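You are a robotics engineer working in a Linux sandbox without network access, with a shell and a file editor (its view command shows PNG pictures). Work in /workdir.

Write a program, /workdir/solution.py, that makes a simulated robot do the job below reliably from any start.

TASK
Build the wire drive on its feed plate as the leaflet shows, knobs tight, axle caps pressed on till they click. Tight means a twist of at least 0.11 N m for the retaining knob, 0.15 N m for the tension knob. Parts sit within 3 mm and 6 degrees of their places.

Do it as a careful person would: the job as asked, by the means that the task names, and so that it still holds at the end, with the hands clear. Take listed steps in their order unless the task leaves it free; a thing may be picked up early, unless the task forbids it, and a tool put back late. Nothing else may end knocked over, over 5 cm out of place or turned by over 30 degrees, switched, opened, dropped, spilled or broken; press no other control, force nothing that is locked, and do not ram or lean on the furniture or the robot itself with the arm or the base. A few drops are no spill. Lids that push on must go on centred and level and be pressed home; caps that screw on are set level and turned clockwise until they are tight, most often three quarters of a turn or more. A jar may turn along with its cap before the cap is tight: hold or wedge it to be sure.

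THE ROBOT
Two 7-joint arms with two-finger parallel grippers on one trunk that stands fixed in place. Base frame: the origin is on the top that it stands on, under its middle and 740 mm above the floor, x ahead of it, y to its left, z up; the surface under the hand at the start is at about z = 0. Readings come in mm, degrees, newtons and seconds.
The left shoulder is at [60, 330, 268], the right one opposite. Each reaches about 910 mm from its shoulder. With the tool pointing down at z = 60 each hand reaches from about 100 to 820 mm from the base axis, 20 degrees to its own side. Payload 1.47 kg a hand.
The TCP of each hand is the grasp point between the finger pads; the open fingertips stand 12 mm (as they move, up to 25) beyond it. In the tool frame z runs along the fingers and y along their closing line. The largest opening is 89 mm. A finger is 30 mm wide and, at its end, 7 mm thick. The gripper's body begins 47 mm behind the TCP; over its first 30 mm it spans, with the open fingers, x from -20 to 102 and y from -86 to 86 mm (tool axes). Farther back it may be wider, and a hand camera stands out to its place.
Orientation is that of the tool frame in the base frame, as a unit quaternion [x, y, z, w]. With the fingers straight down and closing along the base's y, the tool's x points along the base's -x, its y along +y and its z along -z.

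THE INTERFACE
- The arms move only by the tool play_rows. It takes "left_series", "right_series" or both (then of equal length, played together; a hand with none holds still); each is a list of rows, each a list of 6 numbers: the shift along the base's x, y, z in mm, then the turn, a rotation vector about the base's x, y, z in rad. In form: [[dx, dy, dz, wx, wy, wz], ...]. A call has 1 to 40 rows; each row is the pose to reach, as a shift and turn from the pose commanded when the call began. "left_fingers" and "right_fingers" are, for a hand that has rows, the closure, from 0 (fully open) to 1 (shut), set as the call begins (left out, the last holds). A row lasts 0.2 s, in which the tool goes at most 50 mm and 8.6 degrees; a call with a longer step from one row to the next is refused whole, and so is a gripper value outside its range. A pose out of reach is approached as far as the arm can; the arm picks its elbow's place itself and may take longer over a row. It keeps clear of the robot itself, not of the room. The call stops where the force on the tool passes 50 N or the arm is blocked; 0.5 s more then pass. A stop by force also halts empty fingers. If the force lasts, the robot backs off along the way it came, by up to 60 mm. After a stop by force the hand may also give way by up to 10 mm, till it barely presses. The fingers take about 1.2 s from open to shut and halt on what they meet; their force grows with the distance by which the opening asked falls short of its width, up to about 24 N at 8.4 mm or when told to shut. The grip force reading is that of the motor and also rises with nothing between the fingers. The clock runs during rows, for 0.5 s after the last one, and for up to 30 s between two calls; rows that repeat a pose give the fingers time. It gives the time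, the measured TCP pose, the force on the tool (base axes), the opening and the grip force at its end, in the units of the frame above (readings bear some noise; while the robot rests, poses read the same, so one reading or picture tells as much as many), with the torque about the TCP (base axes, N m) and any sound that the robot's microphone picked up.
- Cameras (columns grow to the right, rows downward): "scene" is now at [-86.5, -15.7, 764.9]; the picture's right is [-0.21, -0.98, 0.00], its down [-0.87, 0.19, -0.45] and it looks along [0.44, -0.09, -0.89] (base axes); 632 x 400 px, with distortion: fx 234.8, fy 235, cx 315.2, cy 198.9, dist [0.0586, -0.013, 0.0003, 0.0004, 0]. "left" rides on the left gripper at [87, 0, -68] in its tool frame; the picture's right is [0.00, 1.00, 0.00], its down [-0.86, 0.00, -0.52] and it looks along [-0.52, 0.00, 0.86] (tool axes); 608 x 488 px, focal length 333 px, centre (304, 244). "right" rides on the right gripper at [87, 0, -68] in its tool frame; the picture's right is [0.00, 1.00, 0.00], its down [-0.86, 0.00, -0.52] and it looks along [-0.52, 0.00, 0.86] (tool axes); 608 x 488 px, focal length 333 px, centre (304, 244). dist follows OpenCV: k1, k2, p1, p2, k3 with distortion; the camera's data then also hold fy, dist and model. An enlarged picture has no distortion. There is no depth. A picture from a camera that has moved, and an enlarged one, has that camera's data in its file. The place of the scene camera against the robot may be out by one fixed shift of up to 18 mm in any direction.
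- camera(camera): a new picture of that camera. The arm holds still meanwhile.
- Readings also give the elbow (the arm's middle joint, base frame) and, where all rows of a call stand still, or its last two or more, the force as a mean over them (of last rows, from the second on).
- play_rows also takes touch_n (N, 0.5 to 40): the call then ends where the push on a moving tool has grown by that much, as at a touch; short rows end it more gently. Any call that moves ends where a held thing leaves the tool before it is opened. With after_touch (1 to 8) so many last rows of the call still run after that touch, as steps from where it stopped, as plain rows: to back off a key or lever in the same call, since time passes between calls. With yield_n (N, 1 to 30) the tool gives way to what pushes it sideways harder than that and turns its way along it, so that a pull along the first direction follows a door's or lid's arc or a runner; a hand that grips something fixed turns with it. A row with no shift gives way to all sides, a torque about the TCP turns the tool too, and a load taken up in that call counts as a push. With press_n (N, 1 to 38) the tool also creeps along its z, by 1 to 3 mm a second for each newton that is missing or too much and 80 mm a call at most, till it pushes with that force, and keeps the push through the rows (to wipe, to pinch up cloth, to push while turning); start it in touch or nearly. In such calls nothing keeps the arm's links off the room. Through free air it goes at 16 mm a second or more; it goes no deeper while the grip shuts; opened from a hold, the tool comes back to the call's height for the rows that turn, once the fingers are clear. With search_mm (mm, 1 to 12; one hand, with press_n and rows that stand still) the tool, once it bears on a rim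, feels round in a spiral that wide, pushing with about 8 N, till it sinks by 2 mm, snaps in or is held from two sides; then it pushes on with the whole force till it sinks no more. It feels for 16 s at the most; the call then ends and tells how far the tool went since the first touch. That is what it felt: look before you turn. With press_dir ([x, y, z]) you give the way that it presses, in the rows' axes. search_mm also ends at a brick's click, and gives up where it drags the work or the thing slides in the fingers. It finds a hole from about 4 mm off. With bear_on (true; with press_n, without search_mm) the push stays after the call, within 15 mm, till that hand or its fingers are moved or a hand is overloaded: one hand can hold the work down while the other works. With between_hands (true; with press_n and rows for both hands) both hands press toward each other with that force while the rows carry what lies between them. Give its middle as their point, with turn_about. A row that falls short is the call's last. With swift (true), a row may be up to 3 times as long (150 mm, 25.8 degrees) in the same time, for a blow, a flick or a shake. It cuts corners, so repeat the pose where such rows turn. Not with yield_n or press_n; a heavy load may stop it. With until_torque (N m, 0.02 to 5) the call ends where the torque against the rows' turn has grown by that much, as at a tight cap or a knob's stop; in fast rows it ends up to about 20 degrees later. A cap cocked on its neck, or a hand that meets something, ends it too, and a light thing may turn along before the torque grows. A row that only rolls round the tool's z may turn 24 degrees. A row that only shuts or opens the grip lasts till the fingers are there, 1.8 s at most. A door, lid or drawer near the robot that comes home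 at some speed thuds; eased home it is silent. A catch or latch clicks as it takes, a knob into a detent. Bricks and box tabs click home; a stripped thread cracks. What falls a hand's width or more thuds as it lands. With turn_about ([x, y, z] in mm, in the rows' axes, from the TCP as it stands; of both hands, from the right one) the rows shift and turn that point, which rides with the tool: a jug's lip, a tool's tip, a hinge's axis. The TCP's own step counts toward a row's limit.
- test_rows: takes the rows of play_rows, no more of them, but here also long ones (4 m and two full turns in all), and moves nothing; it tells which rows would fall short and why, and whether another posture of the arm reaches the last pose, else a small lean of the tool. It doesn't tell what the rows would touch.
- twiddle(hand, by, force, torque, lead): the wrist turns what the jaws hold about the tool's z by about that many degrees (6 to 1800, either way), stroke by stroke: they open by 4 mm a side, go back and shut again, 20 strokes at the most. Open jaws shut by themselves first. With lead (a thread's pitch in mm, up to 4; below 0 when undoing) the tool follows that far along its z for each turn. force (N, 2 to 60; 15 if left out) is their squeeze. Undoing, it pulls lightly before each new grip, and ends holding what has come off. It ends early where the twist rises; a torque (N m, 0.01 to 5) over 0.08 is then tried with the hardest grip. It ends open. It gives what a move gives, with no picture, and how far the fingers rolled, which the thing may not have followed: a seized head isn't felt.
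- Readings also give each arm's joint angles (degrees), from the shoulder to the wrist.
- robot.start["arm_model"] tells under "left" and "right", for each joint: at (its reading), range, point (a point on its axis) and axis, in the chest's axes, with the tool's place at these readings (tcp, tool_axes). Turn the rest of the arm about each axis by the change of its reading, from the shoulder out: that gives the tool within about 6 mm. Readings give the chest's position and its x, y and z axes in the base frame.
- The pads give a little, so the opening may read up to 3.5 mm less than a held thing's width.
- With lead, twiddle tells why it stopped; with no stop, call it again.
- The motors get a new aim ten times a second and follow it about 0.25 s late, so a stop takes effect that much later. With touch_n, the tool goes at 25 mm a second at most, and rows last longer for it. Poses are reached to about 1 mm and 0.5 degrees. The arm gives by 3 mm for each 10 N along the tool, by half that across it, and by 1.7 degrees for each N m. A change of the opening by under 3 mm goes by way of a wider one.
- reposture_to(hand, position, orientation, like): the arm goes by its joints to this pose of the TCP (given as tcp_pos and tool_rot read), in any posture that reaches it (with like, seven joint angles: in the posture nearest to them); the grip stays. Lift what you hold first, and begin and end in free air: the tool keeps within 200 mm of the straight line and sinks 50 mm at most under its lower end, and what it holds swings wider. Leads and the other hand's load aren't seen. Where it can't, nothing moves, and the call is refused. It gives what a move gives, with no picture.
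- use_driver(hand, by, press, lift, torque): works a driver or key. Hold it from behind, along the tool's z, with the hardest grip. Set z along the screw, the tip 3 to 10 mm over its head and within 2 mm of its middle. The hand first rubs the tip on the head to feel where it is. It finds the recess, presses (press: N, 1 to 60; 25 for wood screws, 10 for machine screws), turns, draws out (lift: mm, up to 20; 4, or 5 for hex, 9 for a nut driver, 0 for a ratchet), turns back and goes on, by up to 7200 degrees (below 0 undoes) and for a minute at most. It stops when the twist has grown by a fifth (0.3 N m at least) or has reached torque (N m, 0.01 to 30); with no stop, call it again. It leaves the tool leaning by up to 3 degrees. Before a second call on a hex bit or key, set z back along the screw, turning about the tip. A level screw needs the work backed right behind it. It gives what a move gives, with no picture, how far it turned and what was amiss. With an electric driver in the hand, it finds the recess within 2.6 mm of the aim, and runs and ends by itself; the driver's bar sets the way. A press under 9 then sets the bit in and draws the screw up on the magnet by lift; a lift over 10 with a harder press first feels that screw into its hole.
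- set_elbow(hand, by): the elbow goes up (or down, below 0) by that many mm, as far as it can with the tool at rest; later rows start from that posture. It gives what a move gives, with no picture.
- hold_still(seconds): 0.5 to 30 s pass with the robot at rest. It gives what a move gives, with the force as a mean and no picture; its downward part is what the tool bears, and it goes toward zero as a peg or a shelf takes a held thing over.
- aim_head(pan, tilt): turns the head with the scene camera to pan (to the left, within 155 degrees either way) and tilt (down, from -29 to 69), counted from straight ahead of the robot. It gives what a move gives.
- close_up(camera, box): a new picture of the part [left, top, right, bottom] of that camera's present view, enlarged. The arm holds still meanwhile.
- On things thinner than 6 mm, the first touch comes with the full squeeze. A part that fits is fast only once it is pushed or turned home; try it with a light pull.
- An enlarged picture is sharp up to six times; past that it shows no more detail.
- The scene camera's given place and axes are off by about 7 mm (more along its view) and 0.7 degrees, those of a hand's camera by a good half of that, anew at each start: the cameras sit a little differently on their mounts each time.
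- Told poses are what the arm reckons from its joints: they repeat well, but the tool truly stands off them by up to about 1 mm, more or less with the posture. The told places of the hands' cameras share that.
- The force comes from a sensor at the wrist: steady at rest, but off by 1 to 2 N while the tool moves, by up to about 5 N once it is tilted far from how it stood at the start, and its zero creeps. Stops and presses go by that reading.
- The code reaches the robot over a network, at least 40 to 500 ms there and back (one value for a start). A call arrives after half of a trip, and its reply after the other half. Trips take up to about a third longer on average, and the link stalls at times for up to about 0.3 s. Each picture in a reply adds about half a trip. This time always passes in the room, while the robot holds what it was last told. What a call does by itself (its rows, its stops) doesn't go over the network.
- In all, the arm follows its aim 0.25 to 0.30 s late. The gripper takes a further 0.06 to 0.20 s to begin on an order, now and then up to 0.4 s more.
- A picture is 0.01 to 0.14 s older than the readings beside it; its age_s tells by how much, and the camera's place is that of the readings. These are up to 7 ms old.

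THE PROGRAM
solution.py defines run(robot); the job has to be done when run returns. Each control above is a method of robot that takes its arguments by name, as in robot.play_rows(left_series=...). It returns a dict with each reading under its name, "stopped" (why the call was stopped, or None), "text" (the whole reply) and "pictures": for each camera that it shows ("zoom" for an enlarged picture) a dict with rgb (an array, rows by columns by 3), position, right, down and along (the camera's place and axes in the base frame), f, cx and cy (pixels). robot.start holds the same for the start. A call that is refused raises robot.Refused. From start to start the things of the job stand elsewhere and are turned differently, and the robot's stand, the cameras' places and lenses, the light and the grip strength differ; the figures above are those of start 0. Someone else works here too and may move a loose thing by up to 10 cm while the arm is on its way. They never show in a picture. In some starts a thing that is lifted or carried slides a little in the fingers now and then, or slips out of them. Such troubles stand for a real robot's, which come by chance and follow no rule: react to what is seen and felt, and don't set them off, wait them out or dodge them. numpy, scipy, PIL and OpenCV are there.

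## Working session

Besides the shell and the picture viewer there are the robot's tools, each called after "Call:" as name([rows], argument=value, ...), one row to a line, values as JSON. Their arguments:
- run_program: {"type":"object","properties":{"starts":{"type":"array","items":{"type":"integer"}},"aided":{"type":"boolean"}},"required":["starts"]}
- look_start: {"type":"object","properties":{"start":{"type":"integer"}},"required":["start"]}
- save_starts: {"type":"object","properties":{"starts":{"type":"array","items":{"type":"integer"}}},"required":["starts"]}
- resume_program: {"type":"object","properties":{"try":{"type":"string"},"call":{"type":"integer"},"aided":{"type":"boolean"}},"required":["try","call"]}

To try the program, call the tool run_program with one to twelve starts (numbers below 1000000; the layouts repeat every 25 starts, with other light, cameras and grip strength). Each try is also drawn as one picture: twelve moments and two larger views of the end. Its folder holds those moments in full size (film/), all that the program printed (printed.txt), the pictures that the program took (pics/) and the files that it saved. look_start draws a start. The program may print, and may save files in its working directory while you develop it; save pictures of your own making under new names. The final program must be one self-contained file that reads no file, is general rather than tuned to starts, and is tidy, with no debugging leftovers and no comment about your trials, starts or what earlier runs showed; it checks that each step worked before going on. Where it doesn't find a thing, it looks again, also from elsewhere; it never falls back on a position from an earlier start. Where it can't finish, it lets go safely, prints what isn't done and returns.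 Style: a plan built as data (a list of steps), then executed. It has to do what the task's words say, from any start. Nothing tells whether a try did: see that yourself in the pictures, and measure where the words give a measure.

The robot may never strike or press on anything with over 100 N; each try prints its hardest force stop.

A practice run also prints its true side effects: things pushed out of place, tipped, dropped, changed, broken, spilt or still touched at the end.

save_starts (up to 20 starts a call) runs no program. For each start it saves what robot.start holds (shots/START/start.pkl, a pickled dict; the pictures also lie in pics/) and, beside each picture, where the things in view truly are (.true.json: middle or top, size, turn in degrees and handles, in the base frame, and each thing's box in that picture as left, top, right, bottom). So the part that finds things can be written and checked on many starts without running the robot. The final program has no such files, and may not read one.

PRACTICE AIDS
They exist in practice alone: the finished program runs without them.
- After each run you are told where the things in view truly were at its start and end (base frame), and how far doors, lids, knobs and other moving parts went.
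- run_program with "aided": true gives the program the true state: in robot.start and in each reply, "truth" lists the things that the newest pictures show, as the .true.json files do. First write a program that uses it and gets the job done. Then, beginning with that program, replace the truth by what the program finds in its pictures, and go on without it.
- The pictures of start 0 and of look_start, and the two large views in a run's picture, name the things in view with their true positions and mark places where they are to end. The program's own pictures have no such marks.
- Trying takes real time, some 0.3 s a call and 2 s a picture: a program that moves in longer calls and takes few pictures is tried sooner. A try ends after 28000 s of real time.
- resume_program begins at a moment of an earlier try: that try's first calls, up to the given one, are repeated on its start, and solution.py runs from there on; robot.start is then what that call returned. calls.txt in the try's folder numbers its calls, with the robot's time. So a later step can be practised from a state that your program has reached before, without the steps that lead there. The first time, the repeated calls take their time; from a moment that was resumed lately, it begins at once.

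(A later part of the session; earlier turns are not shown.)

```bash
cd /workdir && cat src/60_job.py
```

```text
# ---------------------------------------------------------------- the job

CARRY_HEIGHT = 118.0       # of the underside of a part in the hand
SURVEYS = ([(bearing, 420, 310, 180, 0, 22) for bearing in (65, 22, -20, -58)],
           [(bearing, 330, 330, 180, 0, 15) for bearing in (40, 0, -40, -65)])
CALIBRATION_STOPS = ((55, 70), (140, -15), (220, 70), (305, -15), (260, 40), (180, 10), (100, 40), (70, 0))
ATTEMPTS, ATTEMPTS_PER_SURVEY = 14, 4
SLIP_LAG = 200.0           # how far the hand goes on after a part has fallen out of it
TWISTING_HEIGHT = 38.0     # of the fingertips over the plate, where they sweep clear of the guides
THREAD_PITCH = 1.0
SEATING_TOLERANCE = 1.8
CAP_ENGAGED = 4.0          # a cap that is no higher than this over its seat has its axle in it
TORQUE_MARGIN = 1.7
ORDINARY_COST = 3.0        # of a pick and a seating with room to spare
WORST_PICK = 9.0
CARRIED_SLIDES = (0, 2, 4, -2, 6, 8)       # of a part along the fingers, under its weight
PUSHED_SLIDES = (0, -2, 2, -4, 4, -6)      # and as it is pushed home


@dataclass(eq=False)
class Load:
    """A part in a hand."""
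    arm: Arm
    part: Part
    grip: Grip
    held: np.ndarray       # its pose in the tool's frame

    @property
    def pose(self):
        return self.arm.pose @ self.held

    @property
    def gripped(self):
        if self.part.kind.perched:
            return self.arm.opening > 5
        return -4.5 < self.arm.opening - self.grip.width < 2.5

    def tool_for(self, pose):
        return pose @ np.linalg.inv(self.held)

    def check(self):
        if not self.gripped:
            raise Setback(f"the {self.part.kind.name} has slipped out")

    def track(self, view, slides):
        """Finds in the picture which of these slides along the fingers the part has made."""
        kind, fits, in_view = self.part.kind, [], []
        self.check()
        for slide in slides:
            start = view.tool @ frame((0, 0, slide)) @ self.held
            solids = placed(kind.solids, start)
            pose, share = measure(view, kind.edges, start, (0.2, 0.2, 2, 0.7, 0.7, 1 if kind.period else 0), solids)
            in_view.append(view.sees(apply(start, kind.edges[:, 0]), solids).sum())
            fits.append((share * min(1.0, in_view[-1] / max(in_view[0], 1)) - abs(slide) / 100, pose))
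            if fits[-1][0] > 0.85:
                break
        share, pose = max(fits, key=lambda fit: fit[0])
        log('   TRACK', kind.name, (np.linalg.inv(view.tool) @ pose - self.held)[:3, 3], round(share, 2))
        if share > 0.5:
            self.held = np.linalg.inv(view.tool) @ pose


class Job:
    def __init__(self, robot):
        readings = dict(robot.start)
        self.robot = robot
        self.arms = [Arm(robot, side, readings) for side in SHOULDERS]
        self.bench = Bench()
        self.plate = self.leaflet = None
        self.loose = []         # the parts on the bench
        self.vanished = []      # the parts that were struck off that list
        self.done = []          # the steps
        self.upset = set()      # the kinds of which a part may have fallen over
        self.mistake = None     # a fallen part as it was wrongly thought to lie
        self.blanks = []        # places where a close look for a fallen part found none
        self.load = None
        self.active = self.arms[0]

    # -------- what stands where

    def leaflet_solids(self):
        return placed(LEAFLET_SOLIDS, self.leaflet) if self.leaflet is not None else []

    def tall_solids(self, arm):
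        return KEEP_OUT + self.leaflet_solids() + [other.shoulder_solid() for other in self.arms if other is not arm]

    def assembly(self):
        """The plate with the parts on it, in its own frame."""
        return PLATE_SOLIDS + [solid for step in self.done for solid in placed(step.kind.solids, step.seat)]

    def fixed_solids(self):
        return ROBOT_SOLIDS + self.leaflet_solids() + placed(self.assembly(), self.plate)

    def solids(self, but=None):
        return self.fixed_solids() + [solid for part in self.loose if part is not but for solid in part.solids]

    def in_region(self, place):
        """Whether a part of the kit could be at this place."""
        along, across, _ = np.abs(apply(np.linalg.inv(self.plate), place))
        if level_under(place):
            return along < 115 and across < 68
        if self.leaflet is not None:
            aside, behind, _ = apply(np.linalg.inv(self.leaflet), place)
            if abs(aside) < LEAFLET_HALF_WIDTH and behind > 0:
                return False
        return along < 580 and -60 < place[0] < 760

    def take_stock(self, views):
        """Strikes off the loose parts that these views show to be gone, and adds those that were missing."""
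        for part in [part for part in self.loose if part.upright]:
            ratings = [rating for view in views if (rating := rate(view, part, self.solids(part), 3.0))]
            if ratings and max(rating.score for rating in ratings) < 0.3:
                self.loose.remove(part)
                self.vanished.append(part)
        for part in find_parts(views, self.fixed_solids(), self.in_region):
            rivals = [other for other in self.loose if overlap(part, other)]
            likelier = all(other.kind is not part.kind and other.score < part.score for other in rivals)
            if likelier and self.missing(part.kind) > 0 and not (rivals and part.kind in self.upset):
                self.loose = [other for other in self.loose if other not in rivals] + [part]
        for part in self.loose:
            orient(part, views, self.solids(part))

    # -------- getting about

    def make_way(self, arm):
        for other in self.arms:
            if other is not arm and not other.parked:
                try:
                    self.swing(other, other.unpolar(PARK))
                except OutOfReach:
                    other.relax()
                    self.swing(other, other.unpolar(PARK))
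                if other.twisted:
                    other.relax()

    def travel(self, arm, goal, opening=None):
        """Takes the hand to a pose in the air above the work, with the other hand out of its way."""
        self.make_way(arm)
        self.active = arm
        self.swing(arm, goal, opening)

    def swing(self, arm, goal, opening=None):
        if arm.pose[2, 3] < TRAVEL_HEIGHT - 5 or arm.flipped:
            arm.rise(hovering(arm.pose))
        for path, gap in arm.routes(arm.pose, goal, self.tall_solids(arm), max(arm.opening, opening or 0)):
            if gap > 45 or arm.reaches(path):
                return arm.follow(path, opening)
        raise OutOfReach(f"the {arm.side} hand has no clear way")

    def can_visit(self, arm, pose, above):
        """Whether the hand, as wide as it is now, can get to `above` and go down from there to this pose."""
        descent = straight(above, raised(pose, -2), 13)
        for path, _ in arm.routes(hovering(arm.pose), above, self.tall_solids(arm), arm.opening):
            return arm.reaches(thinned(path, MAX_ROWS - len(descent)) + descent)
        return False

    # -------- looking round

    def views_from(self, arm, poses, detail=None):
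        """A picture from each of the poses that the arm gets to, enlarged round the points of a detail."""
        for pose in poses:
            try:
                self.travel(arm, pose, FULL_OPENING)
            except OutOfReach:
                continue
            yield arm.look() if detail is None else arm.look_at(detail, 0)

    def survey(self):
        views = []
        for arm in self.arms:
            self.swing(arm, arm.unpolar(PARK), FULL_OPENING)
        for stops in SURVEYS:
            for arm in self.arms:
                views += self.views_from(arm, [arm.unpolar(stop) for stop in stops])
            self.plate = find_plate(views)
            if self.plate is not None:
                break
        else:
            raise Impasse("the feed plate was not found")
        for view in views:
            self.bench.add(view)
        self.leaflet = self.bench.find_leaflet(self.plate)
        for arm in sorted(self.arms, key=lambda arm: -np.linalg.norm(arm.shoulder - self.plate[:2, 3])):
            views += self.calibrate(arm)
        if not self.working_arms():
            raise Impasse("no camera could be set on the plate")
        self.take_stock([view for view in views if any(view.camera is arm.camera for arm in self.working_arms())])
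        for kind in KINDS:
            self.search(kind, kind.count, (1,))

    def survey_again(self, kind):
        """Forgets the loose parts of this kind, and looks over the whole bench."""
        self.loose = [part for part in self.loose if part not in self.parts(kind)]
        self.take_stock([view for arm in self.working_arms()
                         for view in self.views_from(arm, map(arm.unpolar, SURVEYS[0]))])
        for part in self.parts(kind):
            self.examine(kind, part.middle, part)

    def calibrate(self, arm):
        """Learns the camera's mount and the plate's place from views all round the plate, and gives these views."""
        views = []
        for view in self.views_from(arm, [arm.over(self.plate[:3, 3], 115, *stop) for stop in CALIBRATION_STOPS]):
            views.append(view)
            if len(views) >= 4 and (result := calibrate(views, self.plate)):
                arm.camera.mount, arm.plate = result
                self.plate = arm.plate
                break
        return views

    def working_arms(self):
        return [arm for arm in self.arms if arm.plate is not None]

    def lookouts(self, arm, place):
        """Poses from which this arm's camera sees the bench round this place."""
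        bearing, radius = arm.polar(frame(place) @ DOWN)[:2]
        for roll in sorted((60, 180, 300), key=lambda roll: abs(roll - arm.polar(arm.pose)[3])):
            pose = arm.within_reach(arm.unpolar((bearing, radius, 230, roll, 0, 15)))
            for length in (0, 70, 140):
                if arm.gap([arm.backed(pose, length)], self.tall_solids(arm), FULL_OPENING) > 15:
                    if np.linalg.norm(arm.backed(pose, length)[:2, 3] - place[:2]) < 170:
                        yield arm.backed(pose, length)
                    break

    def handiest_arms(self, place):
        return sorted(self.working_arms(), key=lambda arm: arm.parked * 200 + np.linalg.norm(arm.shoulder - place[:2]))

    def parts(self, kind):
        return [part for part in self.loose if part.kind.whole is kind]

    def missing(self, kind):
        return kind.count - len(self.parts(kind)) - sum(step.kind is kind for step in self.done)

    def close_views(self, place):
        """Enlarged views of this place from different sides."""
        for rolls, arm in itertools.product(((60, 180, 300), (240, 120)), self.handiest_arms(place)):
            poses = [pose for pose in (arm.over(place, 150, roll, 60) for roll in rolls)
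                     if arm.gap([pose], self.tall_solids(arm), FULL_OPENING) > 10
                     and np.linalg.norm(pose[:2, 3] - 60 * pose[:2, 0] - place[:2]) < 50]
            views = self.views_from(arm, poses, place + ring(60, 10))
            yield from (view for view in views if view.sees(place + ring(15, 10), self.fixed_solids()).mean() > 0.5)

    def examine(self, kind, place, guess=None, may_perch=True):
        """Finds out how the part near this place lies. A guess that it is upright stands unless it is disproved."""
        self.loose = [part for part in self.loose if part is not guess]
        views = list(itertools.islice(self.close_views(np.array([*place[:2], level_under(place)])), 3))
        part = identify(views, kind, place, self.solids(), self.mistake, may_perch) if views else None
        if part and distance(self.fixed_solids(), np.vstack([solid.skin(2.0) for solid in part.solids])).min() < -3.5:
            part = None
        if guess and guess.upright and guess.score and (not part or part.upright):
            part = guess
        if part:
            orient(part, views, self.solids())
            self.loose.append(part)
        if part and part.kind.perched:
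            for other in reversed(self.vanished):
                if overlap(part, other, 5.0) and other.kind is not kind and self.missing(other.kind) > 0:
                    self.loose.append(other)
            self.take_stock(views)
        return part

    def follow_up(self, view, kind, level):
        """Takes a close look at whatever on this level might be a missing part of this kind."""
        for spot in suspects(view, kind, self.solids(), level, self.in_region) if self.missing(kind) > 0 else ():
            if self.missing(kind) > 0 and all(np.linalg.norm(spot - blank) > 12 for blank in self.blanks):
                if not self.examine(kind, spot):
                    self.blanks.append(spot)

    def look_round(self, kind, place, tries):
        """Looks round this place from several sides, until the parts of this kind are accounted for."""
        levels = sorted({0.0, level_under(place)}) if tries > 1 or kind in self.upset else []
        for arm in self.handiest_arms(place):
            for view in self.views_from(arm, self.lookouts(arm, place)):
                known = list(self.loose)
                self.bench.add(view)
                self.take_stock([view])
                for part in [part for part in self.loose if part not in known and part.kind in self.upset]:
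                    self.examine(part.kind, part.middle, part)
                for level in levels:
                    self.follow_up(view, kind, level)
                tries -= 1
                if not tries or (self.missing(kind) <= 0 and all(part.oriented for part in self.parts(kind))):
                    return

    def search(self, kind, count, rounds):
        """Searches the bench until so many loose parts of this kind are known; each round takes its number of looks."""
        places = apply(self.plate, [(x, 0, -PLATE_HEIGHT) for x in (0, 220, -220, 440, -440)])
        for tries, place, x in itertools.product(rounds, places, (170, 470)):
            if len(self.parts(kind)) < count:
                self.look_round(kind, np.array([x, place[1], 0]), tries)

    def stock(self, kind):
        """The loose parts of this kind, with a new look where there is none or it is unclear how one points."""
        for part in self.parts(kind):
            if not part.oriented:
                self.look_round(kind, part.place, 5)
        self.search(kind, 1, (1, 3))
        if not self.parts(kind):
            self.look_round(kind, self.plate[:3, 3], 5)
        if not self.parts(kind):
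            raise Impasse(f"no {kind.name} was found")
        return self.parts(kind)

    # -------- choosing a hold

    def choose(self, parts, grips, seat_options=None):
        """The arm, part, grip and the tool's poses at the bench and at the seat that leave the most room. Or None."""
        worst = WORST_PICK if seat_options else np.inf
< truncated lines 310-405 >
... in range(-500, 501, 20)])
        around = places[:, None] + ring(45, 0)
        room = distance(self.solids() + KEEP_OUT + [UNDER_PLATE.at(self.plate)], places + (0, 0, 5), 150.0)
        usable = (self.bench.bare(around).mean(1) > 0.7) & (room > 55)
        far = np.linalg.norm(places - self.plate[:3, 3], axis=1)
        return sorted(zip((150 / room + far / 300)[usable], places[usable]), key=lambda pair: pair[0])

    def resting_poses(self, load):
        """Tool poses, with their costs, that set the held part on a free place where a fallen one can be turned."""
        kind, solids = load.part.kind, self.solids()
        bulky = self.leaflet_solids() + placed(self.assembly(), self.plate)
        next_grips = [] if load.part.upright else turning_grips(kind)[:1]
        for cost, place in self.free_places()[:60]:
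            rests = [flat(*place, yaw) for yaw in range(0, 360, 30)]
            tools = [load.tool_for(rest) for rest in rests]
            costs = cost + crowding(tools, load.grip.width + 2 * WIDE_GAP, solids, 4.0)
            costs += 10 * (np.linalg.norm(place - load.part.place) < 30)
            for grip in next_grips:
                picks = [rest @ grip.tool for rest in rests]
                costs += list(map(load.arm.strain, picks))
                for rise in (0, 30):
                    costs += crowding([drawn_back(pick, rise) for pick in picks], grip.opening, solids + KEEP_OUT, 6.0)
            wrists = spread_over(tools, np.array([[0, 0, -WRIST_LENGTH]]))[:, 0]
            yield from itertools.compress(zip(costs, tools), distance(bulky, wrists, 2 * WRIST_ROOM) > WRIST_ROOM)

    def put_down(self):
        """Sets the held part on a free place on the bench."""
        load, arm, part = self.load, self.load.arm, self.load.part
        options = list(self.resting_poses(load))
        for _ in range(12):
            cost, tool = arm.easiest(options)
            if not np.isfinite(cost):
                break
            if self.can_visit(arm, tool, raised(tool, CARRY_HEIGHT)):
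                with arm.bound_for(tool):
                    self.travel(arm, raised(tool, CARRY_HEIGHT))
                    arm.move(raised(tool, 50), step=25)
                load.check()
                self.set_down()
                kind = part.kind.whole
                if kind in self.upset and not self.examine(kind, part.middle, part, may_perch=False):
                    raise Setback(f"the {part.kind.name} is not seen where it was put down")
                return
            arm.refused.append(tool)
        arm.refused.clear()
        raise Setback(f"there is no place to put the {part.kind.name} down")

    def set_down(self):
        """Lowers the held part until it stands, and leaves it there."""
        load, arm = self.load, self.load.arm
        arm.feel(raised(arm.pose, -load.pose[2, 3] - 8), 4)
        load.part.pose = flat(*load.pose[:2, 3], 0, yaw_of(load.pose))
        self.loose.append(load.part)
        self.let_go(WIDE_GAP)
        self.withdraw(arm)

    def let_go(self, gap):
        self.load.arm.set_fingers(self.load.grip.width + 2 * gap)
        self.load = None

    @staticmethod
    def withdraw(arm):
        arm.rise(hovering(arm.pose, TRAVEL_HEIGHT + 10))

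    def make_room(self, parts):
        """Shifts one of these parts to a free place, or else a neighbour that is in the fingers' way."""
        def apart(other):
            return distance([solid for part in parts for solid in part.solids], other.place[None], 100.0)[0]

        neighbours = sorted((other for other in self.loose if other not in parts and apart(other) < 70), key=apart)
        for group in [parts] + [[other] for other in neighbours]:
            if choice := self.choose(group, shifting_grips(group[0].kind)):
                self.pick(*choice)
                return self.put_down()
        for arm in self.arms:
            arm.refused.clear()
        raise Setback(f"there is no way to hold the {parts[0].kind.name}")

    def stand_up(self, part):
        """Turns a fallen part into its next lie, or first shifts it to where that can be done."""
        self.upset.add(part.kind.whole)
        if not (choice := self.choose([part], turning_grips(part.kind))):
            return self.make_room([part])
        self.pick(*choice)
        part.kind, part.score = part.kind.next, 0.0
        self.load.held = np.linalg.inv(self.load.grip.turned)
        self.put_down()

    def fetch(self, step):
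        """Picks up a part in a hold that suits its seat, first righting or shifting it if need be. Gives that seat."""
        kind, solids = step.kind, self.fixed_solids()

        def seat_options(grip):
            return holds(kind, self.plate @ step.seat, grip, grip.width + 2 * RELEASE_GAP, solids, 0.6)

        firm = [grip for grip in GRIPS[kind] if grip.firm]
        for _ in range(8):
            parts = self.stock(kind)
            standing, perched = [part for part in parts if part.upright], [part for part in parts if part.kind.perched]
            if perched or not standing:
                self.stand_up((perched or parts)[0])
            elif choice := self.choose([part for part in standing if part.oriented], firm, seat_options):
                arm, part, grip, at_bench, at_seat = choice
                self.pick(arm, part, grip, at_bench)
                return np.linalg.inv(self.plate) @ at_seat @ np.linalg.inv(grip.tool)
            else:
                self.make_room(standing)
        raise Setback(f"there is no good hold on the {kind.name}")

    # -------- fitting

    def sight(self, step, seat):
        """From one picture above the seat: where the seat is, and how the part lies in the hand."""
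        load, arm, kind = self.load, self.load.arm, step.kind
        plate, part = arm.plate, load.pose
        mouth = apply(plate @ step.seat, circle(30, step.entry - step.seat[2, 3])[:, 0])
        view = arm.look_at(np.vstack([apply(part, kind.edges[:, 0]), mouth]), 5)
        solids = placed(self.assembly(), plate) + placed(kind.solids, part)
        plate, _ = measure(view, PLATE_EDGES, plate, (0.8, 0.8, 0.3, 0, 0, 0.1), solids, 2)
        nominal = seen = plate @ seat
        if step.on_axle:
            axle = at_height(seen, plate[2, 3] + step.entry)
            axle, share = measure(view, circle(3.7, 0), axle, (1, 1, 0, 0, 0, 0), solids, 3)
            seen = at_height(axle, seen[2, 3]) if share > 0.5 else seen
        load.track(view, CARRIED_SLIDES)
        return nominal, seen

    def push(self, step, rest):
        """Pushes the held part down lightly, and tells whether it has come to rest at this height."""
        load, arm = self.load, self.load.arm
        arm.feel(raised(arm.pose, rest - load.pose[2, 3] - 2), 8, step=3)
        load.track(arm.look_at(apply(load.pose, step.kind.edges[:, 0]), 8), PUSHED_SLIDES)
        short = load.pose[2, 3] - rest
        log('   SHORT', step.name, round(short, 1), arm.sounds)
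        return (arm.clicked or short < CAP_ENGAGED) if step.click else short < SEATING_TOLERANCE

    def lower(self, step, seen, search):
        """Brings the held part down on its pin or into its socket, and tells whether it went there."""
        arm, lead = self.load.arm, step.entry - step.seat[2, 3] - step.thread
        goal = raised(self.load.tool_for(seen), step.thread)
        arm.move(raised(goal, lead + 12), step=12)
        for height in (4.5, 3.5, 2.5):
            arm.move(raised(goal, lead + height), step=3)
            if np.linalg.norm((arm.pose - goal)[:2, 3]) < 0.5:
                break
        arm.sounds = []
        if self.push(step, seen[2, 3] + step.thread):
            return True
        if search:
            arm.search()
        return search and self.push(step, seen[2, 3] + step.thread)

    def insert(self, step, seat):
        """Seats the held part, and gives the seat as it was seen. A cap may still want a press."""
        load, arm = self.load, self.load.arm
        for attempt in range(3):
            self.travel(arm, load.tool_for(at_height(arm.plate @ seat, CARRY_HEIGHT)))
            nominal, seen = self.sight(step, seat)
            if self.lower(step, seen, search=attempt > 0):
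                if step.on_axle:
                    arm.settle(frame((nominal - seen)[:3, 3] * (1, 1, 0)) @ arm.pose)
                return nominal
            arm.move(raised(arm.pose, CARRY_HEIGHT - load.pose[2, 3]), step=12)
        arm.misses += 1
        raise Setback(f"the {step.kind.name} does not go home")

    @staticmethod
    def press_home(step, seat, arm):
        """Presses on a cap with the shut fingers, harder each time, until it clicks or proves to be down."""
        top = flat(*seat[:2, 3], seat[2, 3] + step.kind.height + fingertip(0), yaw_of(arm.pose)) @ DOWN
        arm.move(at_height(arm.pose, top[2, 3] + 12), step=20)
        arm.move(raised(top, 12), 0)
        arm.set_fingers(0)
        for force in (12, 24):
            arm.feel(raised(arm.pose, -24), force, step=2)
            height = arm.pose[2, 3] - top[2, 3]
            log('   PRESSED', round(height, 1), arm.sounds)
            arm.move(at_height(arm.pose, top[2, 3] + 12))
            if arm.clicked:
                return
        if height > 1:
            raise Impasse(f"the {step.kind.name} does not click")

    def tighten(self, step, seat, arm, width, turns):
        """Runs the knob down by so many turns in a light grip, then twists it until it is tight."""
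        place = (*seat[:2, 3], PLATE_HEIGHT + TWISTING_HEIGHT + fingertip(width))
        arm.move(flat(*place, yaw_of(arm.pose)) @ DOWN)
        left = 360.0 * turns
        for _ in range(12):
            if left > 20:
                arm.stroke(place, -1, width + 6)
                left -= arm.stroke(place, 1, width - 3, left)
        for _ in range(5):
            arm.move(flat(*place, yaw_of(arm.pose)) @ DOWN, width + 6)
            reply = arm.call("twiddle", hand=arm.side, by=720, torque=TORQUE_MARGIN * step.torque, lead=THREAD_PITCH)
            if "rose to the torque" in (reply["stopped"] or "") and self.is_seated(step, seat, arm):
                return
        raise Setback(f"the {step.kind.name} does not get tight")

    def is_seated(self, step, seat, arm):
        """Whether the camera, from where it is, shows the part on its seat."""
        kind = step.kind
        view = arm.look_at(apply(seat, kind.edges[:, 0]), 8)
        pose, share = measure(view, kind.edges, seat, lying_flat(kind, 1), placed(self.assembly(), arm.plate)
                              + placed(kind.solids, seat), 3, (-3, 0, 3) if kind.period else (0,))
        log('   SEATED', step.name, (pose - seat)[:2, 3], round(wrap(yaw_of(pose) - yaw_of(seat)), 1), round(share, 2))
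        return (share > 0.55 and np.linalg.norm((pose - seat)[:2, 3]) < (3.2 if step.on_axle else 2.2)
                and abs(wrap(yaw_of(pose) - yaw_of(seat))) < 5)

    def confirm(self, step, seat, arm):
        for angle in (0, 60, 120):
            roll = arm.polar(arm.pose)[3]
            if angle:
                self.swing(arm, arm.pose @ turn("z", angle * arm.sign * np.sign(roll - 180)))
            if self.is_seated(step, seat, arm):
                return
        raise Setback(f"the {step.kind.name} is not seen on its seat")

    def fit(self, step):
        seat = self.fetch(step)
        arm, width = self.load.arm, self.load.grip.width
        with arm.bound_for(self.load.tool_for(self.plate @ seat)):
            seat = self.insert(step, seat)
        self.let_go(RELEASE_GAP)
        if step.torque:
            self.tighten(step, seat, arm, width, step.thread / THREAD_PITCH - 0.8)
        if step.click and not arm.clicked:
            self.press_home(step, seat, arm)
            arm.set_fingers(width + 2 * WIDE_GAP)
        self.withdraw(arm)
        if not step.torque:
            self.confirm(step, seat, arm)
        self.done.append(step)
        if arm.twisted:
            arm.relax()

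    # -------- setbacks

    def empty_hand(self):
        """Leaves the working hand empty and in the air."""
        arm = self.active
        if self.load and self.load.gripped:
            arm.rise(raised(arm.pose, max(0.0, CARRY_HEIGHT - self.load.pose[2, 3])))
            return self.put_down()
        self.load = None
        arm.set_fingers(min(arm.opening + 2 * RELEASE_GAP, FULL_OPENING))
        self.withdraw(arm)

    def recover(self, step, setback):
        """Empties the hand, and looks for the part that was being handled wherever it may have got to."""
        hand = self.active.pose[:3, 3] * (1, 1, 0)
        kind, places = step.kind, [hand]
        if isinstance(setback, Missing):
            self.loose.remove(setback.part)
            self.mistake = None if setback.part.upright else setback.part
            kind, places = setback.part.kind.whole, [setback.part.place]
        elif self.load:
            kind, back = self.load.part.kind.whole, self.load.part.place - hand
            length = np.linalg.norm(back) + 1e-9
            places = [hand + back * min(1.0, SLIP_LAG / length)] + [hand + back] * bool(length > 1.5 * SLIP_LAG)
        if np.linalg.norm(hand - self.plate[:3, 3]) < 1.5 * SLIP_LAG:
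            places.append(self.plate[:3, 3])
        self.upset.add(kind)
        self.blanks = []
        self.empty_hand()
        met_something = isinstance(setback, Obstructed) and not isinstance(setback, OutOfReach)
        for index, place in enumerate(places):
            if self.missing(kind) > 0 or met_something and not index:
                self.look_round(kind, place, 4)

    def carry_out(self, step):
        setback = None
        for arm in self.arms:
            arm.refused, arm.misses = [], 0
        for attempt in range(ATTEMPTS):
            try:
                if setback:
                    self.recover(step, setback)
                if setback and attempt % ATTEMPTS_PER_SURVEY == 0:
                    self.survey_again(step.kind)
                self.fit(step)
            except Setback as error:
                setback = error
                print(f"{step.name}: {setback}")
            if step in self.done:
                return
        raise Impasse(f"{step.name} failed {ATTEMPTS} times")

    def stand_clear(self):
        for release in (self.empty_hand, self.set_down):
            if self.load:
                with contextlib.suppress(Setback):
                    release()
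        for arm in self.arms:
            with contextlib.suppress(Setback):
                arm.move(at_height(arm.pose, max(arm.pose[2, 3], RELAXING_HEIGHT)))


def run(robot):
    job = Job(robot)
    try:
        job.survey()
        for step in PLAN:
            job.carry_out(step)
    except (Setback, Impasse, robot.Refused) as error:
        print(f"Stopping: {error}")
    job.stand_clear()
    undone = [step.name for step in PLAN if step not in job.done]
    print("Not done: " + "; ".join(undone) if undone else "The wire drive is built.")
```

```bash
cd /workdir && sed -n 220,420p runs/048_start3/log.txt | grep -v "measure .* find_parts" | cut -c1-220
```

```text
   SUSPECTS centre guide []
#239 t631 r692  left 33 [-0.2  0.8 -0.3] {'left_fingers': 0.0} -> [389.4, 444.8, 229.7] F [1.0, 0.0, 0.5] Mz -0.04 J 20 -23 -42 133 -2 72 -119 w 88.5  
#240 camera left
   SUSPECTS centre guide []
#241 t641 r704  left 39 [-812.6   15.2  100.6] {} -> [-423.4, 460.3, 330.7] F [1.1, 0.0, 0.1] Mz 0.01 J -52 -14 -105 94 -14 82 10 w 88.5  
#242 t644 r706 reposture_to left 0  {'hand': 'left'} -> [-423.1, 459.3, 329.8] F [0.8, -0.2, 0.8] Mz 0.01 J -156 4 -9 96 0 80 0 w 88.5  
#243 test_rows every row is in reach
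#244 t651 r713  right 35 [ 917.1 -312.8  -51.4] {'right_fingers': 0.0} -> [493.7, -772.5, 278.8] F [-0.2, -0.2, 0.5] Mz 0.01 J -75 27 40 81 -19 71 11 w 88.8  
#245 t659 r720  right 35 [-145.6 1118.2  -48.4] {'right_fingers': 0.0} -> [348.8, 345.7, 230.8] F [-0.1, 0.1, 0.1] Mz 0.01 J 43 56 55 52 -48 74 16 w 88.8  
#246 camera right
   SUSPECTS centre guide []
#247 test_rows every row is in reach
#248 t668 r731  right 35 [   85.5 -1161.8    51.3] {} -> [434.6, -815.8, 282.2] F [-0.3, 0.3, 0.3] Mz -0.01 J -81 25 37 82 -16 71 10 w 88.8  
#249 t675 r738  right 35 [-857.   356.9   48.3] {} -> [-422.3, -459.3, 329.9] F [-0.2, 0.0, 0.2] Mz 0.02 J -145 4 -21 96 1 80 -1 w 88.8  
#250 t680 r741  left 21 [659.4 211.5 -52.3] {'left_fingers': 0.0} -> [236.1, 671.3, 277.2] F [0.6, -0.4, 0.5] Mz 0.02 J -98 -28 30 134 16 64 -14 w 88.5  
#251 t685 r744  left 21 [  64.6 -480.6  -46.9] {'left_fingers': 0.0} -> [300.8, 191.5, 231.2] F [0.8, 0.0, 0.2] Mz -0.02 J -24 -73 39 158 47 79 -41 w 88.5  
#252 camera left
   SUSPECTS centre guide []
   SUSPECTS centre guide [(0.62, [276.0, 236.0, 60.0])]
#253 t691 r751  left 19 [-72.8   9.6 -30.6] {'left_fingers': 0.0} -> [228.1, 199.9, 200.9] F [1.0, -0.1, 0.0] Mz 0.01 J 6 -62 25 162 23 78 -129 w 88.5  
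#254 close_up left
#255 t695 r757  left 18 [103.   13.1  -0.7] {'left_fingers': 0.0} -> [330.8, 212.8, 199.3] F [0.8, -0.1, -0.1] Mz 0.0 J -37 -55 50 149 40 78 -37 w 88.5  
#256 close_up left
#257 t699 r764  left 18 [-61.7  83.6   0.9] {'left_fingers': 0.0} -> [269.1, 296.8, 200.6] F [1.0, -0.1, -0.1] Mz 0.0 J -49 -79 41 160 41 94 61 w 88.5  
#258 close_up left
   IDENTIFY centre guide 3 [(90, 90, 73, 224, 0.27), (90, 90, 73, 224, 0.27), (90, 90, -107, 224, 0.27), (90, 90, -107, 224, 0.27), (72, 0.0, 90, 171, 0.24)]
   FREE gain 1.054 share 0.31 [ 0.2  0.  -4.7] 81.0 [276.4 256.4  37.6]
   SHARP 0.322 share 0.31
#259 t704 r773  left 5 [  31.7 -106.    29.9] {'left_fingers': 0.0} -> [301.3, 190.6, 230.5] F [0.7, 0.0, 0.0] Mz 0.04 J -47 -80 56 140 42 99 74 w 88.5  
#260 camera left
#261 t713 r782  left 35 [ 231.  -185.3  -80.1] {'left_fingers': 0.0} -> [532.1, 5.1, 150.5] F [0.7, 0.0, 0.2] Mz 0.0 J -104 -34 128 97 30 63 -134 w 88.5  
#262 close_up left
#263 test_rows every row is in reach
#264 t721 r790  left 33 [50.9 90.4 -0.3] {'left_fingers': 0.0} -> [583.1, 96.0, 150.2] F [0.5, 0.0, 0.1] Mz 0.01 J -100 -61 96 95 62 82 80 w 88.5  
#265 close_up left
#266 t726 r796  left 22 [-341.8  705.6   90.2] {} -> [250.7, 795.7, 240.0] F [0.3, 0.2, -0.3] Mz 0.01 J -175 -32 93 106 33 74 36 w 88.5  
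   TEXT left hand out of reach, approached as far as the arm can: row 22 (row 22: joint 1 at its end (1 is at the shoulder); short by 12.0 mm and 1.0 degrees)
#267 t727 r797  left 3 [ 0.   0.  20.5] {} -> [251.5, 795.1, 259.8] F [0.8, 0.0, 0.3] Mz 0.0 J -175 -31 92 104 32 76 36 w 88.5  
#268 t730 r799 reposture_to left 0  {'hand': 'left'} -> [252.1, 794.1, 259.0] F [0.8, 0.1, 0.3] Mz 0.02 J -71 5 3 106 0 69 60 w 88.5  
#269 t735 r804  left 22 [-675.3 -334.1   71.5] {} -> [-423.4, 460.2, 330.1] F [1.0, -0.1, 0.5] Mz 0.0 J -118 6 -50 95 5 81 -4 w 88.5  
#270 t737 r806 reposture_to left 0  {'hand': 'left'} -> [-422.9, 459.2, 329.7] F [0.6, -0.1, 0.4] Mz 0.0 J -158 4 -7 95 0 81 0 w 88.5  
#271 t743 r811  right 26 [ 774.3 -345.6  -93.3] {'right_fingers': 0.0} -> [350.7, -805.1, 237.7] F [-0.1, 0.1, 0.8] Mz 0.02 J -87 19 33 94 -11 70 -52 w 88.8  
#272 t750 r816  right 26 [179.6 866.5 -87.2] {'right_fingers': 0.0} -> [531.2, 61.6, 149.3] F [-0.1, 0.3, 0.3] Mz 0.02 J -2 49 61 84 -43 73 -91 w 88.8  
#273 close_up right
   IDENTIFY centre guide 3 [(72, 0.0, 84, 381, 0.36), (90, 90, 93, 364, 0.33), (90, 90, -87, 364, 0.33), (90, 90, 93, 364, 0.33), (90, 90, -87, 364, 0.33)]
   FREE gain 1.091 share 0.40 [-0.  -1.5 -1. ] 81.0 [609.3   5.7  -1.2]
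   SHARP 0.130 share 0.40
#274 t756 r828  right 5 [  0.    0.  110.7] {} -> [531.5, 62.1, 260.5] F [0.0, 0.0, 0.5] Mz 0.01 J 1 44 64 71 -39 88 -95 w 88.8  
#275 t758 r830 reposture_to right 0  {'hand': 'right'} -> [531.4, 62.0, 260.5] F [-0.1, 0.1, 0.6] Mz 0.01 J 34 29 8 73 -4 78 -113 w 88.8  
#276 t760 r831  right 1 [0. 0. 0.] {'right_fingers': 0.77} -> [531.5, 62.0, 260.6] F [0.0, 0.1, 0.3] Mz 0.01 J 34 29 8 73 -4 78 -112 w 19.9  
   choice right cost 2.5 grip 0.0 [584.07  35.41  42.22] yaw -87.33 tilt [0. 0.] [320.19 190.16  92.22] yaw -89.75 tilt [ 0. -0.]
#277 test_rows every row is in reach
#278 test_rows every row is in reach
#279 t763 r834  right 10 [  52.3  -26.4 -115.6] {'right_fingers': 0.77} -> [583.7, 35.5, 144.8] F [0.1, 0.1, 0.1] Mz 0.02 J 37 37 -2 78 1 64 -59 w 19.9  
#280 camera right
   measure 138 locate d [ 9.49 -8.74  0.  ] dyaw 0.03 tilt [-0. -0.] share 0.29 n 58
PRINT step 3: centre guide: the centre guide is not where it was
PRINT Stopping: step 3: centre guide failed 3 times
#281 t764 r838  left 3 [0. 0. 0.] {} -> [-422.9, 459.4, 329.4] F [1.0, 0.2, 0.6] Mz 0.01 J -158 4 -7 95 0 81 0 w 88.5  
#282 t766 r839  right 5 [  0.   0. 115.] {} -> [584.3, 35.3, 260.1] F [0.0, 0.1, 0.2] Mz 0.01 J 36 36 -2 62 1 82 -58 w 19.9  
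```

```bash
cd /workdir && sed -n 305,410p src/60_job.py
```

```text
    # -------- choosing a hold

    def choose(self, parts, grips, seat_options=None):
        """The arm, part, grip and the tool's poses at the bench and at the seat that leave the most room. Or None."""
        worst = WORST_PICK if seat_options else np.inf
        seat_options = functools.cache(seat_options or (lambda grip: None))
        pick_options = functools.cache(
            lambda part, grip: holds(part.kind, part.pose, grip, grip.opening, self.solids(part) + KEEP_OUT, 1.5))
        for _ in range(15):
            least, best = np.inf, None
            for grip in sorted(grips, key=lambda grip: grip.cost):
                if grip.cost + ORDINARY_COST > least:
                    break
                for part, arm in itertools.product(parts if seat_options(grip) != [] else [], self.working_arms()):
                    options = [arm.easiest(poses) for poses in (pick_options(part, grip), seat_options(grip))
                               if poses is not None]
                    cost = grip.cost + sum(cost for cost, _ in options) + 1.2 * arm.parked + 4 * arm.misses
                    if cost < least and options[0][0] < worst:
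                        least, best = cost, (arm, part, grip, *(pose for _, pose in options))
            if best is None:
                return None
            arm, part, grip, *poses = best
            self.make_way(arm)
            if arm.twisted:
                arm.relax()
            arm.set_fingers(grip.opening)
            log('   choice', arm.side, 'cost %.1f grip %.1f' % (least, grip.cost), *map(pose_text, poses))
            refused = next((pose for pose in poses if not self.can_visit(arm, pose, hovering(pose))), None)
            if refused is None:
                return best
            arm.refused.append(refused)
        return None

    # -------- picking up and putting down

    def locate(self, view, part, doubt, radius, least):
        """Brings the pose of a loose part up to date; that of a fallen one is only checked."""
        kind, solids = part.kind, self.solids(part)
        if not part.upright:
            outline = Outline(view, kind.whole, solids, level_under(part.place))
            fit, share = fit_outline([outline], kind, part.pose, 2, 0.5)
            log('   CHECK', (fit.middle - part.middle)[:2], round(wrap(yaw_of(fit.pose) - yaw_of(part.pose)), 1), round(share, 2))
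            if share < least - 0.1 or np.linalg.norm(fit.middle - part.middle) > radius + 1:
                raise Missing(part)
            return
        turns = (-6, -3, 0, 3, 6) if kind.period and doubt > 1 else (0,)
        fits = [measure(view, kind.edges, pose, lying_flat(kind, doubt), solids, radius, turns)
                for pose in either_way(kind, part.pose)]
        backwards = doubt == 1 and fits[-1][1] > fits[0][1] + 0.1
        pose, share = fits[-1 if backwards else 0]
        if share < least or colour_share(view, kind, pose, solids) < 0.3:
            raise Missing(part)
        part.pose = pose
        if backwards:
            raise Setback(f"the {kind.name} lies the other way round")

    def pick(self, arm, part, grip, tool):
        kind, hold = part.kind, grip.tool
        part.pose = tool @ np.linalg.inv(hold)
        clear = kind.height - apply(hold, (0, 0, fingertip(grip.width)))[2] + 16 * np.sin(np.radians(abs(grip.lean)))
        with arm.bound_for(tool):
            self.travel(arm, hovering(tool), grip.opening)
            self.locate(arm.look(), part, 2, 8, 0.35)
            arm.move(drawn_back(part.pose @ hold, clear + 28), step=20)
            self.locate(arm.look_at(part.marks, 6), part, 1, 3, 0.5)
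            if not np.isfinite(crowding([part.pose @ hold], grip.opening, self.solids(part), 0.5)[0]):
                raise Setback(f"the {kind.name} has less room round it than it seemed")
            arm.move(drawn_back(part.pose @ hold, clear + 4), step=10)
            if grip.gap < WIDE_GAP:
                arm.move(drawn_back(part.pose @ hold, clear + 2))
            if arm.feel(part.pose @ hold, 5):
                raise Obstructed(f"the fingers met something beside the {kind.name}")
        arm.set_fingers(0)
        load = Load(arm, part, grip, np.linalg.inv(arm.pose) @ part.pose)
        if not load.gripped:
            raise Missing(part)
        self.loose.remove(part)
        self.load = load
        load.held[1, 3] = np.linalg.inv(hold)[1, 3]
        if part.upright:
            pose, _ = measure(arm.look_at(part.marks, 4), kind.edges, load.pose, lying_flat(kind, 1),
                              placed(kind.solids, load.pose))
            load.held = np.linalg.inv(arm.pose) @ pose
        self.lift(load)

    def lift(self, load):
        """Lifts a part off the bench; one that stands under the plate's rim is drawn out first."""
        arm, around = load.arm, self.solids() + [UNDER_PLATE.at(self.plate)]
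        skin = np.vstack([solid.skin(4.0) for solid in placed(load.part.kind.solids, load.pose)])
        if not level_under(load.part.place) and distance(around[-1:], skin).min() < 3:
            shifts = [flat(0, 0, 1.5, angle) @ (length, 0, 0, 1)
                      for length in (5, 9, 14, 20) for angle in range(0, 360, 20)]
            poses = [frame(shift[:3]) @ arm.pose for shift in shifts]
            gaps = np.array([min(distance(around, skin + shift[:3]).min(), 5) for shift in shifts])
            costs = np.minimum(crowding(poses, arm.opening, self.solids() + KEEP_OUT, 0.5), 20) - 4 * gaps
            arm.move(poses[np.argmin(costs + np.linalg.norm(shifts, axis=1) / 10)], step=5)
        arm.rise(drawn_back(arm.pose, CARRY_HEIGHT))

    def free_places(self):
        """Places on the bare bench, each with a cost for being near other things."""
        places = np.array([(x, y, 0.0) for x in range(200, 500, 20) for y in range(-500, 501, 20)])
        around = places[:, None] + ring(45, 0)
        room = distance(self.solids() + KEEP_OUT + [UNDER_PLATE.at(self.plate)], places + (0, 0, 5), 150.0)
        usable = (self.bench.bare(around).mean(1) > 0.7) & (room > 55)
        far = np.linalg.norm(places - self.plate[:3, 3], axis=1)
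        return sorted(zip((150 / room + far / 300)[usable], places[usable]), key=lambda pair: pair[0])
```

```bash
cd /workdir && cat src/30_find.py
```

```text
# ---------------------------------------------------------------- finding things

@dataclass(eq=False)
class Part:
    kind: Shape            # its kind, or how it lies if it has fallen over
    pose: np.ndarray
    score: float = 0.0
    nose: float = 0.0      # the evidence that a guide points the way that its pose says

    @property
    def solids(self):
        return placed(self.kind.solids, self.pose)

    @property
    def place(self):
        return self.pose[:3, 3]

    @property
    def middle(self):
        return apply(self.pose, self.kind.middle)

    @property
    def marks(self):
        """The points by which it is measured."""
        return apply(self.pose, self.kind.edges[:, 0] if self.upright else np.vstack(self.kind.corners))

    @property
    def upright(self):
        return self.kind is self.kind.whole

    @property
    def oriented(self):
        return self.kind not in NOSED or self.nose > 0.6


def blobs(view, mask, z, smallest, largest):
    """The middle, at height z, and the radius of each patch of the mask whose area in mm2 is in this range."""
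    count, _, stats, middles = cv2.connectedComponentsWithStats(mask.astype(np.uint8))
    for index in range(1, count):
        middle = view.on_level(middles[index], z)
        scale = view.scale(middle)
        if smallest < stats[index, cv2.CC_STAT_AREA] / scale ** 2 < largest and scale > 0.45:
            yield middle, max(stats[index, 2:4]) / scale / 2


def find_plate(views):
    """The plate's pose from its outline and its two screws, or None."""
    best = (None, 0.5)
    for view in views:
        grey = np.isin(view.colours, (LIGHT, DARK)) & ~view.silhouette(view.fingers + ROBOT_SOLIDS)
        grey = cv2.morphologyEx(grey.astype(np.uint8), cv2.MORPH_OPEN, np.ones((9, 9)))
        for middle, _ in blobs(view, grey, PLATE_HEIGHT, 9000, 45000):
            pose, _ = search_edges(view, PLATE_OUTLINE, [flat(*middle, yaw) for yaw in range(-180, 0, 3)], 45, 0.5)
            for flip in (0, 180):
                start = pose @ turn("z", flip)
                for span, radius in ((4, 12), (1, 4)):
                    turns = [start @ turn("z", a) for a in np.linspace(-span, span, 7)]
                    start, score = search_edges(view, PLATE_EDGES, turns, radius)
                screws = apply(start, [(-100, -53, 2), (100, -53, 2)])
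                score += 0.1 * (view.colour_at(screws) == DARK)[view.sees(screws)].sum()
                if score > best[1]:
                    best = (start, score)
    return best[0]


class Bench:
    """A map of where bare wood has been seen."""
    CELL, ORIGIN, SHAPE = 4.0, np.array([-100.0, -1000.0]), (250, 500)

    def __init__(self):
        self.cells = np.stack(np.meshgrid(*map(np.arange, self.SHAPE), indexing="ij"), -1) * self.CELL + self.ORIGIN
        self.wood = np.zeros(self.SHAPE, bool)

    def add(self, view):
        bare = cv2.erode((view.colours == WOOD).astype(np.uint8), np.ones((3, 3))).astype(np.float32)
        pixels = view.project(np.dstack([self.cells, np.zeros(self.SHAPE)]))
        self.wood |= view.inside(pixels) & (view.sample(pixels, bare) > 0.5)

    def bare(self, points):
        index = np.clip(np.round((points[..., :2] - self.ORIGIN) / self.CELL).astype(int), 0, np.array(self.SHAPE) - 1)
        return self.wood[index[..., 0], index[..., 1]]

    def find_leaflet(self, plate):
        """The leaflet's foot: a straight border of the wood, somewhere behind the plate."""
        along = np.linspace(-1, 1, 22) * (LEAFLET_HALF_WIDTH - 8)
        covered = [(x, y, 0) for x in along for y in (5, 15)]
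        free = ([(x, y, 0) for x in along for y in (-5, -15)]
                + [(side * (LEAFLET_HALF_WIDTH + x), 6, 0) for side in (-1, 1) for x in (8, 16, 24, 32)])
        places = apply(plate, [(x, y, 0) for x in range(-200, 201, 5) for y in range(150, 451, 3)])[:, :2]
        best = (-np.inf, None)
        for yaw in yaw_of(plate) + np.arange(-30, 30.1, 1.0):
            front, back = (self.bare(places[:, None] + apply(turn("z", yaw), p)[:, :2]).sum(1) for p in (free, covered))
            index = (front - back).argmax()
            best = max(best, (front[index] - back[index], flat(*places[index], 0, yaw)), key=lambda pair: pair[0])
        return best[1] if best[0] > 0.4 * len(free) else None


def turnings(kind, pose, step=5.0):
    """The part's poses at all distinct turns about the middle of its top."""
    middle = frame(kind.edges[:, 0].mean(0) * (1, 1, 0))
    period = 180 if kind in NOSED else kind.period
    return [pose @ middle @ turn("z", yaw) @ np.linalg.inv(middle) for yaw in np.arange(0, max(period, 1), step)]


def either_way(kind, pose):
    """The pose, and its reverse for a part that could be mistaken for that."""
    body = kind.solids[0].pose
    return [pose @ body @ turn("z", yaw) @ np.linalg.inv(body) for yaw in ((0, 180) if kind in BARS else (0,))]


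def colour_share(view, kind, pose, solids=()):
    """How well the colours that show on a part in this pose suit its kind."""
    share = 1.0
    for index, (points, weights) in enumerate(kind.patches):
        points = apply(pose, points)
        colours = view.colour_at(points)[view.sees(points, solids)]
        share *= np.mean([weights.get(colour, 0.0) for colour in colours]) if len(colours) else 0.8 * bool(index)
    return float(share)


def on_wood(view, part):
    """Whether bare bench shows round the part."""
    points = apply(part.pose, ring(np.abs(part.kind.edges[:, 0, :2]).max() + 14, 0))
    return (view.colour_at(points) == WOOD).mean() > 0.15


def nose_evidence(view, part, solids):
    """Up to 1 where a guide's nose shows on the side on which its pose has it, down to -1 for the other side."""
    body = [box(-10, 10, -8, 8, -1, 37).at(part.pose)]
    bright = np.isin(view.colours, (ORANGE, YELLOW)) & ~view.silhouette(body)
    bright = cv2.dilate(bright.astype(np.uint8), np.ones(2 * [2 * int(2.5 * view.scale(part.place)) + 1]))
    shares = []
    for side in (1, -1):
        points = apply(part.pose, [(side * x, 0, 18) for x in range(12, 23)])
        points = points[view.sees(points, solids + body)]
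        if len(points) < 4:
            return 0.0
        shares.append(view.sample(view.project(points), bright).mean())
    return shares[0] - shares[1]


def orient(part, views, solids):
    """Turns a guide's pose to the side on which these views, with those before them, show its nose."""
    for view in views if part.kind in NOSED else ():
        rating = rate(view, part, solids, 5.0)
        part.nose += nose_evidence(view, rating, solids) if rating and rating.score > 0.4 else 0.0
    if part.nose < 0:
        part.pose, part.nose = part.pose @ turn("z", 180), -part.nose


def rate(view, part, solids, radius, turns=(0,)):
    """The part's best pose nearby in this view with its score, or None where too little of it is in view."""
    kind = part.kind
    seen = view.sees(apply(part.pose, kind.edges[:, 0]), solids)
    if seen.mean() < 0.45 or view.scale(part.place) < 0.55:
        return None
    pose, score = search_edges(view, kind.edges[seen], [part.pose @ turn("z", a) for a in turns], radius)
    return Part(kind, pose, score * colour_share(view, kind, pose, solids))


def candidates(view, solids):
    """Upright parts that patches of colour in this view might be."""
    free = ~view.silhouette(view.fingers + solids)
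    for kind in KINDS:
        top = kind.edges[:, 0].mean(0)
        size = np.ptp(kind.edges[:, 0, :2], axis=0)
        for colour in (colour for colour, weight in kind.patches[0][1].items() if weight > 0.8):
            mask = (view.colours == colour) & free
            for middle, radius in blobs(view, mask, top[2], 0.2 * size.prod(), 6 * size.prod() + 900):
                pose, score = search_edges(view, kind.edges, turnings(kind, frame(middle - top)),
                                           max(8.0, radius - size.min() / 4))
                part = Part(kind, pose, score * colour_share(view, kind, pose, solids))
                if part.score > 0.35 and on_wood(view, part) and distance(solids, raised(pose, 5)[None, :3, 3])[0] > 4:
                    yield part


def overlap(a, b, gap=-1.5):
    def probes(part):
        return np.vstack([[solid.pose[:3, 3], *solid.skin(4.0)] for solid in part.solids])

    return np.linalg.norm(a.place - b.place) < 100 and min(distance(a.solids, probes(b)).min(),
                                                           distance(b.solids, probes(a)).min()) < gap


def find_parts(views, solids, region):
    """The upright loose parts that these views agree on, the surest first."""
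    guesses = []
    found = [part for view in views for part in candidates(view, solids) if region(part.place)]
    for part in sorted(found, key=lambda part: -part.score):
        if not any(other.kind is part.kind and np.linalg.norm(other.place - part.place) < 6 for other in guesses):
            guesses += [Part(part.kind, pose) for pose in either_way(part.kind, part.pose)]
    for part in guesses:
        ratings = [rating for view in views if (rating := rate(view, part, solids, 4.0))]
        scores = sorted((rating.score for rating in ratings), reverse=True)[:max(2, len(ratings) * 2 // 3)]
        part.score = (1 + 0.1 * np.log(len(part.kind.edges) / 40)) * sum(scores) / (len(scores) + 0.15)
    parts = []
    for part in sorted(guesses, key=lambda part: -part.score):
        if part.score > 0.45 and not any(overlap(part, other) for other in parts):
            view = max(views, key=lambda view: view.scale(part.place) * view.sees(part.marks, solids).mean() ** 2)
            pose, share = measure(view, part.kind.edges, part.pose, lying_flat(part.kind, 2), solids,
                                  3, (-4, -2, 0, 2, 4))
            parts.append(Part(part.kind, pose if share > 0.5 else part.pose, part.score))
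    return parts


# ---------------------------------------------------------------- measuring things

def lying_flat(kind, doubt):
    """The doubt in the pose of a part that stands on a level surface."""
    return doubt, doubt, 0, 0, 0, 3.0 if kind.period else 0


def measure(view, edges, pose, spread, solids=(), radius=0.0, turns=(0,), reaches=(1.8, 1.2, 0.8, 0.6)):
    """Fits the pose of a thing that is roughly known. Gives it with the share of its visible edges that agree.

    `spread` is the doubt in its three shifts and three turns, along the axes of the base.
    """
    edges = edges[view.sees(apply(pose, edges[:, 0]), solids)]
    if len(edges) < 8:
        return pose, 0.0
    if radius:
        pose, _ = search_edges(view, edges, [pose @ turn("z", a) for a in turns], radius, 2.5)
    middle = frame(apply(pose, edges[:, 0].mean(0)))

    def adjusted(values):
        return middle @ twist(values) @ np.linalg.inv(middle) @ pose

    values, (confirmed,) = fit_edges([(view, lambda x: (moved(adjusted(x), edges), None))], np.zeros(6),
                                     np.maximum(spread, 1e-3), reaches)
    return adjusted(values), float(confirmed.mean())


def calibrate(views, plate):
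    """The camera's mount and the plate's pose, from views of the bare plate from several sides. Or None."""
    marks, sightings = np.array([(x, y, z) for x in (-100, 100) for y in (-60, 60) for z in (0, 20)]), []
    for view in views:
        solids = placed(PLATE_SOLIDS, plate)
        edges = PLATE_EDGES[view.sees(apply(plate, PLATE_EDGES[:, 0]), solids)]
        pose, _ = max((search_edges(view, edges, [raised(plate, z) @ turn("z", a) for a in np.arange(-2, 2.1)], 20, 1.0)
                       for z in range(-12, 13, 4)), key=lambda pair: pair[1])
        for model, reaches in ((PLATE_RIM, (7, 6, 5, 4, 3)), (PLATE_EDGES, (2.5, 1.8, 1.2))):
            pose, share = measure(view, model, pose, (4, 4, 4, 0.7, 0.7, 1), placed(PLATE_SOLIDS, pose),
                                  reaches=reaches)
        if share > 0.55:
            edges = PLATE_EDGES[view.sees(apply(pose, PLATE_EDGES[:, 0]), placed(PLATE_SOLIDS, pose))]
            sightings.append((view, edges, view.project(apply(pose, marks))))
    if len(sightings) < 3:
        return None

    def plate_of(x):
        return plate @ flat(x[6], x[7], 0, x[8])

    spread = np.array([5, 5, 7, 0.6, 0.6, 0.6, 10, 10, 2])
    rough = least_squares(lambda x: np.concatenate(
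        [(view.project(apply(plate_of(x), marks), x[:6]) - pixels).ravel() for view, _, pixels in sightings]
        + [x / spread]),
        np.zeros(9), loss="soft_l1").x
    x, confirmed = fit_edges([(view, lambda x, edges=edges: (moved(plate_of(x), edges), x[:6]))
                              for view, edges, _ in sightings], rough, spread, (3, 2.5, 1.8, 1.2, 1.0))
    return (x[:6], plate_of(x)) if np.concatenate(confirmed).mean() > 0.55 else None
```

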